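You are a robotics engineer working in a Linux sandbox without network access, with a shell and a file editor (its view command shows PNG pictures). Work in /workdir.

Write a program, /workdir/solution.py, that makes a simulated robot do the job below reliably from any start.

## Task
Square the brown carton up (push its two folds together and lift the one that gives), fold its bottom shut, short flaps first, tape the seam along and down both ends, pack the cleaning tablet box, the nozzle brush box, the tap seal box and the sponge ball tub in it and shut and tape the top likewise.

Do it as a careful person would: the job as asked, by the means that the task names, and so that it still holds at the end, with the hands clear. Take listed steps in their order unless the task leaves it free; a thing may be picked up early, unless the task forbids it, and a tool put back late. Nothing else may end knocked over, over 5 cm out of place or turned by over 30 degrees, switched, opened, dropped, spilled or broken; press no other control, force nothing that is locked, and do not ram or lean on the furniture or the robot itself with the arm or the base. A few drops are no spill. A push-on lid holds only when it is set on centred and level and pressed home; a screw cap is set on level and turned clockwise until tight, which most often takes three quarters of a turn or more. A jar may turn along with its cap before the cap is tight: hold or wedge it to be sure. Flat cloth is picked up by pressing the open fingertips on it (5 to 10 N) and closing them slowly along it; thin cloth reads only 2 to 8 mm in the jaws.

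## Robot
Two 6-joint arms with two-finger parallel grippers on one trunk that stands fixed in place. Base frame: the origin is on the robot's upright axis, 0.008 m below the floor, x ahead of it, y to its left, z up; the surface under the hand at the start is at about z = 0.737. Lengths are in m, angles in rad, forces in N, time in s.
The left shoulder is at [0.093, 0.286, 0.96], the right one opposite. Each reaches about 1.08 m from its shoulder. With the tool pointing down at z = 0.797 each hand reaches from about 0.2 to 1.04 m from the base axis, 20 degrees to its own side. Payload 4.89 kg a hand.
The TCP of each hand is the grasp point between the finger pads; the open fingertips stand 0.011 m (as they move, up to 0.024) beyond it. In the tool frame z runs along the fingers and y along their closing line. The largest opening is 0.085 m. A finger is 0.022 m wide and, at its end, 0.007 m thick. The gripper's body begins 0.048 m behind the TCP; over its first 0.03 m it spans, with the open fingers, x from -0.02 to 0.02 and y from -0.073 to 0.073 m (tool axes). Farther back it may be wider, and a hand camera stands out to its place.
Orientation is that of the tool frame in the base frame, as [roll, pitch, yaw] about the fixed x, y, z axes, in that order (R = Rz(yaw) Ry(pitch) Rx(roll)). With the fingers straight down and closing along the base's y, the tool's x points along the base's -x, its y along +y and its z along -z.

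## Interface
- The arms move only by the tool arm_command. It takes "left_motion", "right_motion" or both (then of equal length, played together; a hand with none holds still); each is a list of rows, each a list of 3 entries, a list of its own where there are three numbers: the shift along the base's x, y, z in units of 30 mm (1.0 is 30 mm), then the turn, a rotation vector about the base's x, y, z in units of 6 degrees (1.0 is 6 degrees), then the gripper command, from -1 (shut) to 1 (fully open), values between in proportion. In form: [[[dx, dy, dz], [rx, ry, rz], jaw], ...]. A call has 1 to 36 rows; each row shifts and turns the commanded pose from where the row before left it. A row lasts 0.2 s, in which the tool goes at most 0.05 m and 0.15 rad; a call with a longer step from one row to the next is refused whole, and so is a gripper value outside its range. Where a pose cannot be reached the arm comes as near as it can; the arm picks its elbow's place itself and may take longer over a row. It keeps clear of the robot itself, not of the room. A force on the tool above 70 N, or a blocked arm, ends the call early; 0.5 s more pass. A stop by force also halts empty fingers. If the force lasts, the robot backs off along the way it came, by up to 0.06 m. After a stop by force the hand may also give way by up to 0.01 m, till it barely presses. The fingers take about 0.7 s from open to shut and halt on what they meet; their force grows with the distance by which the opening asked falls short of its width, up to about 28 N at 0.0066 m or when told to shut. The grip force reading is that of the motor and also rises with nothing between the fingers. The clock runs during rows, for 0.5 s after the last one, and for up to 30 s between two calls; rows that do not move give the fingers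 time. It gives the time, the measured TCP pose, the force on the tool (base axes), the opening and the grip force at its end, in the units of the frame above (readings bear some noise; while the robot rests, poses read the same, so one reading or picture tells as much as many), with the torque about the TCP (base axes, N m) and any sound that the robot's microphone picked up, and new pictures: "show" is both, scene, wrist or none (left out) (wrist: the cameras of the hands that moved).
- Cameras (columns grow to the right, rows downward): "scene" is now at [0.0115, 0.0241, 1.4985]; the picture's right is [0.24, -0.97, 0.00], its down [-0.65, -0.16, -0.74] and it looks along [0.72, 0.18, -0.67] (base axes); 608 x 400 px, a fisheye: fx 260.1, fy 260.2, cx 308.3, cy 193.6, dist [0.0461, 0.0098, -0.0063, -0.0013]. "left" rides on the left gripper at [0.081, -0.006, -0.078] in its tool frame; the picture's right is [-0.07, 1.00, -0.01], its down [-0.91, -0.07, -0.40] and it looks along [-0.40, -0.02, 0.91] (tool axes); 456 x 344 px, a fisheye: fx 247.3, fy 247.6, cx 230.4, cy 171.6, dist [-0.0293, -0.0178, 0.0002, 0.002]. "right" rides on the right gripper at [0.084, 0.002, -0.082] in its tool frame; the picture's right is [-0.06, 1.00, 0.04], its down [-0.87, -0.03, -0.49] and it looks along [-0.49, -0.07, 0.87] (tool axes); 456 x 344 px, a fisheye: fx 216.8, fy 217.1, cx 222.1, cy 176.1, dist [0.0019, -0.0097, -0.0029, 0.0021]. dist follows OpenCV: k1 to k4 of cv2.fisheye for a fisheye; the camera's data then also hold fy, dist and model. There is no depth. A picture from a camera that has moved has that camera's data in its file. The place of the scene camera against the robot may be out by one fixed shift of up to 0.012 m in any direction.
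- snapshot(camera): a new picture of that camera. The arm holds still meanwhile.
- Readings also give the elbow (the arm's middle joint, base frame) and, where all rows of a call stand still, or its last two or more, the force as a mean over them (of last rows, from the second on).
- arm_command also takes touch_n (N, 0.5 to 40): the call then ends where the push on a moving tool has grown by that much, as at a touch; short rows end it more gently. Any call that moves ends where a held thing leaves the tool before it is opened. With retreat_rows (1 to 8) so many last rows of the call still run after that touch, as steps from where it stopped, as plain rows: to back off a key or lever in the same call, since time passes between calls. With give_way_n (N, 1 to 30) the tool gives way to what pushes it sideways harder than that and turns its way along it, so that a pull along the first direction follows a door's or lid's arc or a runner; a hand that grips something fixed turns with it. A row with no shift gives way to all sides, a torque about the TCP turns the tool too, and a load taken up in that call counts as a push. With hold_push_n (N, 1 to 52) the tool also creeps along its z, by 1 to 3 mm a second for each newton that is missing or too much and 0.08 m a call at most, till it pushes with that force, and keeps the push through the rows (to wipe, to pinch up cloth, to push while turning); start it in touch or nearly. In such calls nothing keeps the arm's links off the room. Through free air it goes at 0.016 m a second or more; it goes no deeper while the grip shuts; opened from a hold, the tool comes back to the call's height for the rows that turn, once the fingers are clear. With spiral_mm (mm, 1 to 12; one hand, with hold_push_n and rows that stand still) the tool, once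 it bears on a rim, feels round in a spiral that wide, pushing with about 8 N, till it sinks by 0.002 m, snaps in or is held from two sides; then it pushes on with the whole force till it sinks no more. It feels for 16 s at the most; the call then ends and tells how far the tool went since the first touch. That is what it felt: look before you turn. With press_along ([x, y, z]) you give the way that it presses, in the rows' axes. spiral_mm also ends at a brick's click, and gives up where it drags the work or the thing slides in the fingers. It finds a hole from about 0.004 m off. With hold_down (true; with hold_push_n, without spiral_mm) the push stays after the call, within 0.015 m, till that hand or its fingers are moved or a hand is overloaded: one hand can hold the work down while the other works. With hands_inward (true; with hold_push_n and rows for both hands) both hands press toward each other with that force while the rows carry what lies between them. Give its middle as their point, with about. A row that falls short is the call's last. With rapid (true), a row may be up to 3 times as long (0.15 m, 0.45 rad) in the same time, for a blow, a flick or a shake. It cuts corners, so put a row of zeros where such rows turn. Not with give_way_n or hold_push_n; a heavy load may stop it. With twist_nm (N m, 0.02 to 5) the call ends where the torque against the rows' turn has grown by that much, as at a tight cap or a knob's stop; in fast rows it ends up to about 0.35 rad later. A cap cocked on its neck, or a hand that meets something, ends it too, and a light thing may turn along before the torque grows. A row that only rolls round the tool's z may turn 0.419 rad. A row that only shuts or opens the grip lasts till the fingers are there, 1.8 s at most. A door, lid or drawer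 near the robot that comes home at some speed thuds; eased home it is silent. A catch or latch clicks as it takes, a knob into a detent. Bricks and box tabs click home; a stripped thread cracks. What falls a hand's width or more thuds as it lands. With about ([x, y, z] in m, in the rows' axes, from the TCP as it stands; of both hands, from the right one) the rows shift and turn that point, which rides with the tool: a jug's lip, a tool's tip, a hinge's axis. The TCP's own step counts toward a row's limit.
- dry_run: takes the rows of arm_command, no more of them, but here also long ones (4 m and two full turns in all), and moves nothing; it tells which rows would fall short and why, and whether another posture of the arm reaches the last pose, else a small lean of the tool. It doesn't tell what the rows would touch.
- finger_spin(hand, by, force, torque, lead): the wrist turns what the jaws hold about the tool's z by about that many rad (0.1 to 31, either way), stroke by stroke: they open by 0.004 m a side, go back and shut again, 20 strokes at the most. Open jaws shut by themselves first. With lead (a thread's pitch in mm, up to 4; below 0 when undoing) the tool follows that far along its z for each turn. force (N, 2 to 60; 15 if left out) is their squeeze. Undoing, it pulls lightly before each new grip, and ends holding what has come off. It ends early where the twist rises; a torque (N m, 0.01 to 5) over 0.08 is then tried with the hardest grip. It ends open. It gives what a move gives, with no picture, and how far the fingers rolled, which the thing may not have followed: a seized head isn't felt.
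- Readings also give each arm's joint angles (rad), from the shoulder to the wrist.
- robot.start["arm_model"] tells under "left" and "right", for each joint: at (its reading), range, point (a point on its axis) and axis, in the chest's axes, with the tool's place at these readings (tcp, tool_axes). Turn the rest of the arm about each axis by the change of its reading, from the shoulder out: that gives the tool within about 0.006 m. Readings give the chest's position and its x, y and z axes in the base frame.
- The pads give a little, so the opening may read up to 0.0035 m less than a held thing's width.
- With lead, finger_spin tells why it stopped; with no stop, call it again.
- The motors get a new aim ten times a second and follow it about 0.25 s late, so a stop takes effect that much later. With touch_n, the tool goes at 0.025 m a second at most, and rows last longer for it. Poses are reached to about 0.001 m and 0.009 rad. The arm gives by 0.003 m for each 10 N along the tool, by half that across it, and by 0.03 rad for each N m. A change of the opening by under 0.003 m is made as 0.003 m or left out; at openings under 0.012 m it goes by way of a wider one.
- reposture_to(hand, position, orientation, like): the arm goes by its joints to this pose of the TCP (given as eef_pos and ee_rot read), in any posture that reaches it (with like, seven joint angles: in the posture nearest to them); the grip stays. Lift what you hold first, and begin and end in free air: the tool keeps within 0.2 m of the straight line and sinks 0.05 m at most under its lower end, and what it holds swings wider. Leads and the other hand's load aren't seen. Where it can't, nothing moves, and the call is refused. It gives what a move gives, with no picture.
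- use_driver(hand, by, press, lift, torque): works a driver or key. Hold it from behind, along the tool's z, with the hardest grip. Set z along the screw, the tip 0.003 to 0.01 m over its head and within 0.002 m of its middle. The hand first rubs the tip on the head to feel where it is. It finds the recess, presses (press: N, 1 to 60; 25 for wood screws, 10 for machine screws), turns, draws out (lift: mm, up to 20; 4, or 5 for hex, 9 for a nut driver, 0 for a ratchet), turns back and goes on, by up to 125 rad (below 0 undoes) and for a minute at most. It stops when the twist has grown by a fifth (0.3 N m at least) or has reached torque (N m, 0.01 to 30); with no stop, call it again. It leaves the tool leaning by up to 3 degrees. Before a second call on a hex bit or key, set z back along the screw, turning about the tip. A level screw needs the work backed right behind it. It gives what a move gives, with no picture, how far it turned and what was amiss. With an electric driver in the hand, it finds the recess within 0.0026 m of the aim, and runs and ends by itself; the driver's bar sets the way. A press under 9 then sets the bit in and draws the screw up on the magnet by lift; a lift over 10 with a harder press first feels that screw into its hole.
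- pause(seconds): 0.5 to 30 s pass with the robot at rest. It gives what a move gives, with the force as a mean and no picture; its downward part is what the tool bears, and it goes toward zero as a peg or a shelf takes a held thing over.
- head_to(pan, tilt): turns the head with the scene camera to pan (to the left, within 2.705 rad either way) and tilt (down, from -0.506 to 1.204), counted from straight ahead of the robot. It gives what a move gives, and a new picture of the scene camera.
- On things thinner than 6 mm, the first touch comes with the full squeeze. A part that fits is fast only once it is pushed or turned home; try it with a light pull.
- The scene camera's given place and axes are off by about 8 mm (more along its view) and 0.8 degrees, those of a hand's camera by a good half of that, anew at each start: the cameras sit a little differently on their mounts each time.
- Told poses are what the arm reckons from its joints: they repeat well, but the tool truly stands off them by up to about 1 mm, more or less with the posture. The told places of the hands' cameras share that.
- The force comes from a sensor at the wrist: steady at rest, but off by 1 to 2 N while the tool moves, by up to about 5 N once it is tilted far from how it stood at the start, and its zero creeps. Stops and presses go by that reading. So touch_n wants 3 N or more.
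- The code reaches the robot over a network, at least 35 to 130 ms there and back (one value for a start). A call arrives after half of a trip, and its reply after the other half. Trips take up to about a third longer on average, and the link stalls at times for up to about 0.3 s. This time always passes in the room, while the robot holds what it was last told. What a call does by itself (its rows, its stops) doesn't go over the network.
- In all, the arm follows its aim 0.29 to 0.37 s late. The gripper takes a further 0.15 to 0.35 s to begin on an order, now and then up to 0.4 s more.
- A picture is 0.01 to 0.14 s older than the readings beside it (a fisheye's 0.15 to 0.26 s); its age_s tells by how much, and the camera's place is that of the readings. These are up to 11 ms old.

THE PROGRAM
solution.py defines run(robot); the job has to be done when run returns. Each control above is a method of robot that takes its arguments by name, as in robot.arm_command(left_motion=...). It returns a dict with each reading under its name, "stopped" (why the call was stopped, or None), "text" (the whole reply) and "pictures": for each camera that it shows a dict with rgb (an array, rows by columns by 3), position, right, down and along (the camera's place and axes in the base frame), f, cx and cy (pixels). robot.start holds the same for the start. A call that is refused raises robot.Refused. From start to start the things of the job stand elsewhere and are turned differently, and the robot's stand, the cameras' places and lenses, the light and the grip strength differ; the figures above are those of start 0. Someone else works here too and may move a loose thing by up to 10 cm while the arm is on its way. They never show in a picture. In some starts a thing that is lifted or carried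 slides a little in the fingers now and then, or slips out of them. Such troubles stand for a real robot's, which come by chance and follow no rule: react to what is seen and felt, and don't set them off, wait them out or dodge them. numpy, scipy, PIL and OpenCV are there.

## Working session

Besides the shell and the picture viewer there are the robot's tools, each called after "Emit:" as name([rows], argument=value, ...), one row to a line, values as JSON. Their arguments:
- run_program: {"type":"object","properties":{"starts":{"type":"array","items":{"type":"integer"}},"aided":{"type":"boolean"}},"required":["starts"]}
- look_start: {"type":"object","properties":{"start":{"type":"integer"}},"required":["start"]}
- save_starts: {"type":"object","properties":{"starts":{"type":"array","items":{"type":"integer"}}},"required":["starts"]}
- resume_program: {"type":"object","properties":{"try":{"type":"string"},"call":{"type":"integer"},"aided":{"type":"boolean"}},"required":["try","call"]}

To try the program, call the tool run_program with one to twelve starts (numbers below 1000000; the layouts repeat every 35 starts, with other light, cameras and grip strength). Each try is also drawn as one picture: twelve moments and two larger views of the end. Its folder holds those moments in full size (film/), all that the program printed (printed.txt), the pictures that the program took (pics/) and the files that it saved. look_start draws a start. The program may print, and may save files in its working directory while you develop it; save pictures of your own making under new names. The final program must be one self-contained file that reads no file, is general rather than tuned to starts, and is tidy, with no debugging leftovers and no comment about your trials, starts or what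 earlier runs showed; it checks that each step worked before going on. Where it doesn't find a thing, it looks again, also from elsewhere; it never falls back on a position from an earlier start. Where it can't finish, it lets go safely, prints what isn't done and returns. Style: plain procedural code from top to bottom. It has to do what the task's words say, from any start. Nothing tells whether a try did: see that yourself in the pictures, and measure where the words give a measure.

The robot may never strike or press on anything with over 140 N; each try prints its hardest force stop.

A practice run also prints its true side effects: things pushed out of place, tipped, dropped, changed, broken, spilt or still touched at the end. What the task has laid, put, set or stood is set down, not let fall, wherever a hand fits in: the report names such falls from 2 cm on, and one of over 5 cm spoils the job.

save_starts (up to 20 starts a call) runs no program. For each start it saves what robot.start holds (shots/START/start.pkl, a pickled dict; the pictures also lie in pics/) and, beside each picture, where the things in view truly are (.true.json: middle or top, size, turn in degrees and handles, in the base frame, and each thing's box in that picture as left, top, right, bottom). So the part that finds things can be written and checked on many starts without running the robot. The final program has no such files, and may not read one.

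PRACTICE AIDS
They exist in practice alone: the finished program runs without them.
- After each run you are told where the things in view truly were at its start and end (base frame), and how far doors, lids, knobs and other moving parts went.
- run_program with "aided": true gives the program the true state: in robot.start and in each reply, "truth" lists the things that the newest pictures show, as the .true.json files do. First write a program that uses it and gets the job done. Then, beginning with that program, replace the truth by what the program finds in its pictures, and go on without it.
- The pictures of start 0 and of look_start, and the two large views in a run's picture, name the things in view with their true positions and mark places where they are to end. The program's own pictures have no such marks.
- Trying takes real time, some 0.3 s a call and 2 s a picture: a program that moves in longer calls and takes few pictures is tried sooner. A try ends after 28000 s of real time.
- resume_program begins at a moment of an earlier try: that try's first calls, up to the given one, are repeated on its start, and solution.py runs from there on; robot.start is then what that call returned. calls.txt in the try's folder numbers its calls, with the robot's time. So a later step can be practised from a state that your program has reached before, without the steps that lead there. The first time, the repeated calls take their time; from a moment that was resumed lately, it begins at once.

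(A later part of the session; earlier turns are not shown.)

```bash
cd /workdir && ls . src dev && wc -l src/* dev/*.py
```

```text
.:
__pycache__
dev
pics
runs
shots
solution.py
src
start0

dev:
cam.py
dbg.py
e1.py
e2.py
e3.py
e4.py
e5.py
e6.py
e_open.py
e_square.py
fake.py
last.sh
lay.py
layouts.png
lib0.py
m0.png
m1.png
m2.png
mk.sh
mont.py
off.py
old_turn.py
pics.py
room.py
t1.py
t2.py
t3.py
t4.py
t5.py
t6.py
tables.json
v.png
x.py

src:
a_core.py
b_vision.py
c_plan.py
d_carry.py
e_turn.py
f_fold.py
g_tape.py
  248 src/a_core.py
  105 src/b_vision.py
  254 src/c_plan.py
   52 src/d_carry.py
   22 src/e_turn.py
   52 src/f_fold.py
  105 src/g_tape.py
   33 dev/cam.py
  109 dev/dbg.py
   15 dev/e1.py
    8 dev/e2.py
   11 dev/e3.py
   15 dev/e4.py
   15 dev/e5.py
   10 dev/e6.py
   23 dev/e_open.py
   30 dev/e_square.py
   35 dev/fake.py
   32 dev/lay.py
   41 dev/lib0.py
    9 dev/mont.py
    2 dev/off.py
   50 dev/old_turn.py
   11 dev/pics.py
   50 dev/room.py
   18 dev/t1.py
   11 dev/t2.py
   28 dev/t3.py
   25 dev/t4.py
   14 dev/t5.py
    4 dev/t6.py
   47 dev/x.py
 1484 total
```

```bash
cd /workdir && cat src/a_core.py src/c_plan.py
```

```text
import math
from contextlib import contextmanager

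import cv2
import numpy as np
from scipy.optimize import least_squares, minimize
from scipy.spatial.transform import Rotation

HANDS = ("left", "right")
SIDE = {"left": -1, "right": 1}
X, Y, Z = np.eye(3)
OPEN = 0.085

# What the program knows as it goes: the robot, its last readings and aims, and the things found.
now = {}


# ---------------------------------------------------------------- geometry

def vec(*values):
    return np.array(values, float)


def unit(v):
    return np.asarray(v, float) / np.linalg.norm(v, axis=-1, keepdims=True)


def shift(*offset):
    """The 4x4 shift by a vector or by x, y and z. Like turn, it gives an array of poses for an array of values."""
    offset = np.stack(np.broadcast_arrays(*offset), -1) if len(offset) == 3 else np.asarray(offset[0], float)
    pose = np.zeros(offset.shape[:-1] + (4, 4)) + np.eye(4)
    pose[..., :3, 3] = offset
    return pose


def turn(axis, degrees):
    """The 4x4 turn about an axis."""
    x, y, z = unit(axis)
    cross = np.array([[0, -z, y, 0], [z, 0, -x, 0], [-y, x, 0, 0], [0, 0, 0, 0]])
    angle = np.radians(degrees)[..., None, None]
    return np.eye(4) + np.sin(angle) * cross + (1 - np.cos(angle)) * (cross @ cross)


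def sin(degrees):
    return np.sin(np.radians(degrees))


def cos(degrees):
    return np.cos(np.radians(degrees))


def frame(point, z_axis, x_hint):
    """The pose at a point with this z axis and with its x axis as near to the hint as may be."""
    z = unit(z_axis)
    x = unit(x_hint - z * np.dot(x_hint, z))
    pose = shift(point)
    pose[:3, :3] = np.column_stack([x, np.cross(z, x), z])
    return pose


def inverse(pose):
    return np.linalg.inv(pose)


def apply(pose, points):
    """Points given in a frame, or in each of an array of frames, as seen from outside it."""
    points = np.asarray(points, float)
    return points @ np.swapaxes(pose[..., :3, :3], -1, -2) + (pose[..., None, :3, 3] if points.ndim > 1 else pose[..., :3, 3])


def heading(direction):
    return math.degrees(math.atan2(direction[1], direction[0]))


def wrap(degrees, period=360):
    return (degrees + period / 2) % period - period / 2


def step_between(a, b):
    """The shift and the rotation vector, in base axes, from one pose to another."""
    return b[:3, 3] - a[:3, 3], Rotation.from_matrix(b[:3, :3] @ a[:3, :3].T).as_rotvec()


def stepped(pose, offset, rotation):
    moved = shift(pose[:3, 3] + offset)
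    moved[:3, :3] = Rotation.from_rotvec(rotation).as_matrix() @ pose[:3, :3]
    return moved


def blend(a, b, share):
    offset, rotation = step_between(a, b)
    return stepped(a, offset * share, rotation * share)


# ---------------------------------------------------------------- arm model
# The right arm is the mirror image of the left one, so both are worked out as a left arm.

ARM_FOOT = vec(0.06, 0.42, 0.9602)
UPPER_ARM, FOREARM, WRIST_ASIDE, WRIST_AHEAD, WRIST_TO_TCP = 0.425, 0.392, 0.134, 0.1, 0.242
JOINT_LOW = vec(-2.967, -1.658, 0.035, -1.152, -2.65, -3.054)
JOINT_HIGH = vec(2.967, 1.955, 2.72, 4.765, 2.65, 3.054)


def mirror_of(hand):
    return vec(1, 1 if hand == "left" else -1, 1)


def solve_joints(hand, poses, wrist=1):
    """Joint angles (elbow up) for an array of tool poses, and how much reach is left at each."""
    m = mirror_of(hand)
    axes = poses[:, :3, :3] * m[:, None] * m
    centre = poses[:, :3, 3] * m - WRIST_TO_TCP * axes[:, :, 2] - ARM_FOOT
    radius = np.hypot(centre[:, 0], centre[:, 1])
    aside = np.arcsin(np.minimum(WRIST_ASIDE / radius, 1))
    swing = np.arctan2(centre[:, 1], centre[:, 0]) + aside
    c, s = np.cos(swing)[:, None], np.sin(swing)[:, None]
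    axes = axes * vec(-1, 1, -1)
    ahead, left, up = c * axes[:, 0] + s * axes[:, 1], c * axes[:, 1] - s * axes[:, 0], axes[:, 2]
    pitch = np.arctan2(wrist * ahead[:, 2], wrist * up[:, 2])
    out = radius * np.cos(aside) - WRIST_AHEAD * np.cos(pitch)
    high = centre[:, 2] + WRIST_AHEAD * np.sin(pitch)
    span = np.hypot(out, high)
    elbow = np.arccos(np.clip((span ** 2 - UPPER_ARM ** 2 - FOREARM ** 2) / (2 * UPPER_ARM * FOREARM), -1, 1))
    lift = np.arctan2(out, high) - np.arctan2(FOREARM * np.sin(elbow), UPPER_ARM + FOREARM * np.cos(elbow))
    joints = np.column_stack([-swing, lift, elbow, (lift + elbow - pitch + 1.33) % (2 * np.pi) - 1.33,
                              wrist * np.arccos(np.clip(left[:, 2], -1, 1)),
                              np.arctan2(wrist * left[:, 0], wrist * left[:, 1])])
    return joints, np.minimum(UPPER_ARM + FOREARM - span, radius - WRIST_ASIDE - 0.02)


def arm_skeleton(joints):
    """Directions and joint places of a left arm, for an array of joint angles."""
    q = joints[:, :, None]
    ahead = np.cos(q[:, 0]) * X - np.sin(q[:, 0]) * Y
    inward = np.cross(ahead, Z)
    elbow = ARM_FOOT + UPPER_ARM * (np.sin(q[:, 1]) * ahead + np.cos(q[:, 1]) * Z)
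    slope = q[:, 1] + q[:, 2]
    wrist = elbow + FOREARM * (np.sin(slope) * ahead + np.cos(slope) * Z)
    link = np.cos(slope - q[:, 3]) * ahead - np.sin(slope - q[:, 3]) * Z
    tool = np.cos(q[:, 4]) * inward + np.sin(q[:, 4]) * np.cross(link, inward)
    knuckle = wrist + WRIST_ASIDE * inward
    return inward, link, tool, elbow, wrist, knuckle, knuckle + WRIST_AHEAD * link


def tool_poses(hand, joints):
    _, link, tool, _, _, _, centre = arm_skeleton(joints)
    roll = joints[:, 5:]
    x = np.sin(roll) * np.cross(tool, link) - np.cos(roll) * link
    m = mirror_of(hand)
    poses = np.tile(np.eye(4), (len(joints), 1, 1))
    poses[:, :3] = np.stack([x * m, np.cross(tool * m, x * m), tool * m, (centre + WRIST_TO_TCP * tool) * m], -1)
    return poses


def arm_balls(hand, joints):
    """Balls that cover the links, for an array of joint angles: their middles and their radii."""
    inward, link, tool, elbow, wrist, knuckle, centre = arm_skeleton(joints)
    rods = [(ARM_FOOT + 0.14 * inward, elbow + 0.14 * inward, 0.06, 8),
            (elbow - 0.005 * inward, elbow + 0.09 * inward, 0.06, 3),
            (elbow + 0.007 * inward, wrist + 0.007 * inward, 0.043, 11),
            (wrist - 0.028 * inward, knuckle, 0.045, 5),
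            (knuckle - 0.02 * link, centre, 0.043, 4),
            (centre - 0.025 * tool, centre + 0.13 * tool, 0.043, 5)]
    middles = [a + (b - a) * share for a, b, _, count in rods for share in np.linspace(0, 1, count)]
    radii = [radius for _, _, radius, count in rods for _ in range(count)]
    return np.stack(middles, 1) * mirror_of(hand), np.array(radii)


def box_distance(points, pose, low, high):
    """Signed distance from points to a box that spans low..high in the given frame."""
    x, y, z = np.moveaxis(np.abs(apply(inverse(pose @ shift((high + low) / 2)), points)) - (high - low) / 2, -1, 0)
    outside = np.sqrt(np.maximum(x, 0) ** 2 + np.maximum(y, 0) ** 2 + np.maximum(z, 0) ** 2)
    return outside + np.minimum(np.maximum(np.maximum(x, y), z), 0)


# ---------------------------------------------------------------- moving

def begin(robot):
    now.clear()
    now.update(robot=robot, reading=robot.start, aim={}, gap={}, load=dict.fromkeys(HANDS), things={})
    for hand in HANDS:
        now["aim"][hand] = measured(hand)
        now["gap"][hand] = min(opening(hand), OPEN)


def measured(hand):
    pose = shift(now["reading"][hand + "_eef_pos"])
    pose[:3, :3] = Rotation.from_euler("xyz", now["reading"][hand + "_ee_rot"]).as_matrix()
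    return pose


def aim(hand):
    return now["aim"][hand].copy()


def force(hand):
    return vec(*now["reading"][hand + "_wrist_force"])


def opening(hand):
    return now["reading"][hand + "_gripper_width"]


def joints_of(hand):
    return np.delete(vec(*now["reading"][hand + "_joint angles"]), 2)


def fill_in(starts, routes, stride, swing):
    """Splits the routes of one or both hands into equally many small steps."""
    steps = {hand: [] for hand in routes}
    last = dict(starts)
    for index in range(max(len(route) for route in routes.values())):
        goals = {hand: route[min(index, len(route) - 1)] for hand, route in routes.items()}
        legs = {hand: step_between(last[hand], goals[hand]) for hand in routes}
        length = max(max(np.linalg.norm(offset) / stride, np.linalg.norm(rotation) / swing)
                     for offset, rotation in legs.values())
        count = max(1, math.ceil(length - 1e-6))
        for hand, (offset, rotation) in legs.items():
            steps[hand] += [stepped(last[hand], offset * k / count, rotation * k / count) for k in range(1, count + 1)]
        last.update(goals)
    return steps


def play(routes, speed=0.2, spin=0.65, **options):
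    """Moves the hands through their poses (speed in m/s, spin in rad/s). Returns why it stopped, or None."""
    steps = fill_in(now["aim"], routes, speed * 0.2, spin * 0.2)
    for first in range(0, len(next(iter(steps.values()))), 36):
        motions = {}
        for hand, poses in steps.items():
            rows = motions[hand + "_motion"] = []
            for pose in poses[first:first + 36]:
                offset, rotation = step_between(now["aim"][hand], pose)
                rows.append([(offset / 0.03).tolist(), (np.degrees(rotation) / 6).tolist(),
                             float(2 * now["gap"][hand] / OPEN - 1)])
                now["aim"][hand] = pose
        now["reading"] = now["robot"].arm_command(**motions, **options)
        why = now["reading"]["stopped"] or ("out of reach" if "out of reach" in now["reading"]["text"] else None)
        if why:
            for hand in steps if "as much as was asked" in why else HANDS:
                now["aim"][hand] = measured(hand)
            return why
    return None


def set_gaps(**gaps):
    """Opens or shuts the jaws to these widths and waits for them."""
    now["gap"].update(gaps)
    play({hand: [aim(hand)] * 3 for hand in gaps})


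# ---------------------------------------------------------------- keeping clear

ARM_BALLS, HAND_BALLS = 36, 13
ROOM_WANTED, ROOM_NEEDED = 0.04, 0.01
EITHER = (-1, 1, 1)


def hand_balls(gap):
    """Balls that cover the gripper and its camera, in the tool frame: rows of x, y, z and radius."""
    tip, half = fingertip(gap), gap / 2
    side = [(half + 0.002, tip - 0.009, 0.009), (half + 0.004, tip - 0.026, 0.011), (half + 0.014, tip - 0.05, 0.018),
            (0.05 + 0.1 * gap, -0.065 - 0.2 * gap, 0.016), (0.034 + 0.3 * gap, -0.048 - 0.15 * gap, 0.016)]
    return np.array([(0, sign * y, z, r) for y, z, r in side for sign in (1, -1)]
                    + [(0, 0, -0.088, 0.04), (0.086, 0, -0.09, 0.024), (0.055, 0, -0.105, 0.015)])


def fingertip(gap):
    """How far the fingertips stand beyond the TCP at this opening."""
    return math.sqrt(0.05715 ** 2 - (gap / 2 - 0.0054) ** 2) - 0.0327


def body_balls(hand, poses, joints, gap, load=None):
    """The balls of arm, hand and load; a load is its pose in the tool frame and its own balls."""
    parts = [(poses, hand_balls(gap))] + ([(poses @ load[0], load[1])] if load else [])
    middles, radii = zip(arm_balls(hand, joints), *[(apply(pose, balls[:, :3]), balls[:, 3]) for pose, balls in parts])
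    return np.concatenate(middles, 1), np.concatenate(radii)


def furniture():
    """The fixed things as boxes: frame, low corner, high corner."""
    table = now["table"]
    return [(table, vec(0, 0, -0.05), vec(TABLE_DEPTH, TABLE_WIDTH, 0)),
            (table, PARTITION_LOW, PARTITION_HIGH),
            (table, vec(-2, TABLE_WIDTH + 0.02, -1), vec(2, 2, 2)),
            (np.eye(4), vec(-0.1, -0.55, 0.7), vec(0.165, 0.55, 0.795)),
            (np.eye(4), vec(-0.2, -0.08, 0.7), vec(-0.045, 0.08, 1.58)),
            (np.eye(4), vec(-0.15, -0.09, 1.465), vec(0.04, 0.09, 1.6))]


@contextmanager
def leaving_out(*names):
    """For a while these things, which the hands are to touch, are no obstacles."""
    taken = {name: now["things"].pop(name) for name in names if name in now["things"]}
    try:
        yield
    finally:
        now["things"].update(taken)


def other(hand):
    return HANDS[hand == "left"]


def standing_balls(hand):
    middles, radii = body_balls(hand, measured(hand)[None], joints_of(hand)[None], now["gap"][hand], now["load"][hand])
    return middles[0], radii


def loose_things():
    return [(pose, low, high) for pose, boxes in now["things"].values() for low, high in boxes]


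def ball_distance(first, second):
    """For each posture, the distance of each ball of one set to the nearest of another."""
    (a, a_radii), (b, b_radii) = first, second
    squares = (a ** 2).sum(-1)[..., None] + (b ** 2).sum(-1)[..., None, :] - 2 * a @ np.swapaxes(b, -1, -2)
    return (np.sqrt(np.abs(squares)) - b_radii).min(-1) - a_radii


def room_around(hand, balls, boxes):
    """For each posture, the distance of each ball to the boxes and to its own arm."""
    middles, radii = balls
    foot = np.broadcast_to((ARM_FOOT - np.outer([0, 0.1], Z)) * mirror_of(hand), (len(middles), 2, 3))
    trunk = np.concatenate([foot, middles[:, :20]], 1), np.concatenate([[0.07, 0.07], radii[:20]]) + 0.012
    room = np.min([box_distance(middles, *box) for box in boxes], 0) - radii
    room[:, 35:] = np.minimum(room[:, 35:], ball_distance((middles[:, 35:], radii[35:]), trunk))
    return room


def clearance(hand, joints, boxes, neighbour):
    balls = body_balls(hand, tool_poses(hand, joints), joints, now["gap"][hand], now["load"][hand])
    return np.minimum(room_around(hand, balls, boxes), ball_distance(balls, neighbour))


def rate(routes, gaps, loads=None, work=(), wrists=None):
    """The room to spare (m) at each moment of many candidate motions; routes hold the poses by candidate and moment.

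    A hand may come closer to the things on the table than its arm, and its fingertips may touch table and work."""
    spare, balls = {}, {}
    shape = np.broadcast_shapes(*[route.shape[:-2] for route in routes.values()])

    def listed(pose, *rest):
        return np.broadcast_to(pose, shape + (4, 4)).reshape(-1, 4, 4), *rest

    work = [listed(*box) for box in work]
    loads = {hand: listed(*load) for hand, load in (loads or {}).items()}
    for hand, route in routes.items():
        poses, = listed(route)
        wrist = np.broadcast_to((wrists or {}).get(hand, 1), shape)
        joints, reach = solve_joints(hand, poses, wrist.ravel())
        middles, radii = balls[hand] = body_balls(hand, poses, joints, gaps[hand], loads.get(hand))
        slim = np.where(np.arange(len(radii)) < ARM_BALLS, radii - 0.01, radii - 0.025)
        blunt = (radii > 0.012) & (np.arange(len(radii)) < ARM_BALLS + HAND_BALLS)
        spare[hand, "room"] = room_around(hand, balls[hand], furniture()[1:]).min(1)
        spare[hand, "shoulder"] = ball_distance(balls[hand], (ARM_FOOT[None] * mirror_of(other(hand)), 0.17)).min(1)
        spare[hand, "things"] = np.min([(box_distance(middles, *box) - slim).min(1) for box in loose_things()], 0)
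        spare[hand, "work"] = np.min([(box_distance(middles[:, blunt], *box) - slim[blunt]).min(1) + 0.01
                                      for box in [furniture()[0], *work]], 0)
        spare[hand, "reach"] = reach + 0.02
        spare[hand, "joints"] = 0.015 + 0.2 * np.minimum(joints - JOINT_LOW, JOINT_HIGH - joints).min(1)
        spare[hand, "wrist"] = 0.2 * np.abs(np.sin(joints[:, 4])) - 0.025
        leaps = np.abs(np.diff(joints.reshape(shape + (6,)), axis=1, prepend=joints[::shape[1], None])).max(-1)
        spare[hand, "leaps"] = 0.2 * (2 - leaps.ravel())
    if len(balls) == 2:
        spare["both", "arms"] = ball_distance(*balls.values()).min(1) + 0.005
    now["spare"] = now.get("spare", [])[-5:] + [spare]
    return np.min(list(spare.values()), 0).reshape(shape)


def choose(what, rating, **ranges):
    """Searches for the settings that leave most room. Each is (least, best liked, most), or EITHER for a sign.

    The rating takes each setting as a column of candidates."""
    low, liked, high = np.array(list(ranges.values()), float).T
    signs = np.array([span is EITHER for span in ranges.values()])
    chance = np.random.default_rng(0)

    def judge(tries):
        tries = np.where(signs, np.where(tries < 0, -1, 1), np.clip(tries, low, high))
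        spare = rating(**{name: tries[:, [k]] for k, name in enumerate(ranges)})
        short = np.maximum(ROOM_WANTED - spare, 0)
        return tries, short.max(1) + short.mean(1) + 0.003 * (((tries - liked) / (high - low)) ** 2).sum(1), spare.min(1)

    tries, costs, spare = judge(np.vstack([liked, chance.uniform(low, high, (70 * len(low), len(low)))]))
    for _ in range(5 + len(low)):
        best = costs.argsort()[:20]
        tries, costs, spare = tries[best], costs[best], spare[best]
        parent, a, b = chance.integers(0, [[10], [20], [20]], (3, 80))
        new = judge(tries[parent] + 0.55 * (tries[a] - tries[b]) + chance.normal(0, 0.03, (80, len(low))) * (high - low))
        tries, costs, spare = (np.concatenate(pair) for pair in zip((tries, costs, spare), new))
    if spare[costs.argmin()] < ROOM_NEEDED:
        raise RuntimeError(f"there is no room to {what}")
    return dict(zip(ranges, tries[costs.argmin()]))


def joint_line(a, b):
    count = math.ceil(np.abs((b - a) * vec(1, 1, 0.7, 0.45, 0.45, 0.3)).max() / 0.035)
    return np.linspace(a, b, count + 2)


def find_way(hand, start, goal, boxes, margin):
    """A chain of postures from start to goal that keeps the margin (two random trees, then short cuts), or None."""
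    neighbour = standing_balls(other(hand))
    ends = np.array([start, goal])
    room = clearance(hand, ends, boxes, neighbour) - 0.003
    spare = np.where(np.arange(room.shape[1]) < ARM_BALLS, room[:, :ARM_BALLS].min(1)[:, None], room.min(1)[:, None])
    if spare[1, 0] < 0:
        return None

    def free(a, b):
        line = joint_line(a, b)
        needed = (spare + 0.06 * np.abs(line[:, None] - ends).max(-1, keepdims=True)).min(1)
        return (clearance(hand, line, boxes, neighbour) > np.minimum(needed, margin)).all()

    if free(start, goal):
        return [start, goal]
    chance = np.random.default_rng(0)
    low, high = np.maximum(ends.min(0) - 0.7, JOINT_LOW + 0.1), np.minimum(ends.max(0) + 0.7, JOINT_HIGH - 0.1)
    low[2] = max(low[2], 0.4)
    if start[4] > 0 and goal[4] > 0:
        low[4] = max(low[4], 0.25)
    if start[4] < 0 and goal[4] < 0:
        high[4] = min(high[4], -0.25)
    trees = [[[start]], [[goal]]]
    for attempt in range(900):
        target = chance.uniform(low, high)
        grown, waiting = trees[attempt % 2], trees[1 - attempt % 2]
        branch = min(grown, key=lambda chain: np.linalg.norm(chain[-1] - target))
        target = branch[-1] + (target - branch[-1]) * min(1, chance.uniform(0.3, 1) / np.linalg.norm(target - branch[-1]))
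        if not free(branch[-1], target):
            continue
        grown.append(branch + [target])
        partner = min(waiting, key=lambda chain: np.linalg.norm(chain[-1] - target))
        if free(target, partner[-1]):
            chain = (grown[-1] + partner[::-1])[::1 - 2 * (attempt % 2)]
            for _ in range(25):
                chain = [p for a, b in zip(chain, chain[1:]) for p in (a, (a + b) / 2)] + [goal] if len(chain) < 6 else chain
                first, last = sorted(chance.choice(len(chain), 2, replace=False))
                if free(chain[first], chain[last]):
                    chain = chain[:first + 1] + chain[last:]
            return chain
    return None


def travel(hand, pose, wrist=1, speed=0.24, spin=0.7):
    """Takes the hand to a pose through free air, round everything that is known."""
    start = joints_of(hand)
    goal, reach = solve_joints(hand, pose[None], wrist)
    if reach[0] < 0 or (goal < JOINT_LOW).any() or (goal > JOINT_HIGH).any():
        raise RuntimeError(f"the {hand} hand cannot reach where it has to go")
    boxes = furniture() + loose_things()
    chain = find_way(hand, start, goal[0], boxes, 0.035) or find_way(hand, start, goal[0], boxes, 0.018)
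    if chain is None:
        raise RuntimeError(f"the {hand} hand has no free way to where it has to go")
    postures = np.vstack([joint_line(a, b)[1:] for a, b in zip(chain, chain[1:])])
    straight = np.abs(postures[:, 4]) < 0.2
    for part in np.split(postures, np.flatnonzero(np.diff(straight)) + 1):
        poses = tool_poses(hand, part)
        why = play({hand: poses}, speed, spin) if abs(part[0, 4]) >= 0.2 else go_by_joints(hand, poses[-1], part[-1])
        if why:
            raise RuntimeError(f"the {hand} hand was held up: {why}")


def go_by_joints(hand, pose, joints):
    """Passes a straight wrist, where a pose does not tell the posture."""
    now["reading"] = now["robot"].reposture_to(
        hand=hand, position=pose[:3, 3].tolist(), orientation=Rotation.from_matrix(pose[:3, :3]).as_euler("xyz").tolist(),
        like=np.insert(joints, 2, 0).tolist())
    now["aim"][hand] = measured(hand) if now["reading"]["stopped"] else pose
    return now["reading"]["stopped"]


def make_way(hand, poses, wrists=1):
    """Takes a hand that is not needed away from the table's middle and from these poses of the other hand."""
    def pose(azimuth, radius, height):
        return (shift(ARM_FOOT * mirror_of(hand)) @ turn(Z, SIDE[hand] * azimuth) @ shift(radius, 0, height)
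                @ frame((0, 0, 0), -Z, SIDE[hand] * Y))

    def rating(parked):
        bench = (now["table"], vec(-0.1, 0.2, 0), vec(0.4, 0.65, 0.5))
        balls = body_balls(hand, parked[:, 0], solve_joints(hand, parked[:, 0])[0], now["gap"][hand])
        apart = ball_distance(balls, (middles.reshape(-1, 3), np.tile(radii, len(poses)))).min(1, keepdims=True)
        return np.hstack([0.005 + 0.35 * apart, rate({hand: parked}, now["gap"], work=[bench])])

    poses = np.array(poses)
    middles, radii = body_balls(other(hand), poses, solve_joints(other(hand), poses, np.array(wrists))[0], OPEN)
    if rating(aim(hand)[None, None]).min() < 0.03:
        travel(hand, pose(**choose("make way", lambda **settings: rating(pose(**settings)),
                                   azimuth=(-70, -10, 75), radius=(0.3, 0.36, 0.5), height=(0.05, 0.2, 0.42))))


def travel_both(goals):
    """Takes both hands to their poses, first the one whose goal the other arm is farther from."""
    def room(hand):
        joints, _ = solve_joints(hand, goals[hand][None])
        return ball_distance(body_balls(hand, goals[hand][None], joints, now["gap"][hand]), standing_balls(other(hand))).min()

    first = max(HANDS, key=room)
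    if room(first) < 0.025:
        make_way(other(first), [goals[first]])
    travel(first, goals[first])
    travel(other(first), goals[other(first)])
```

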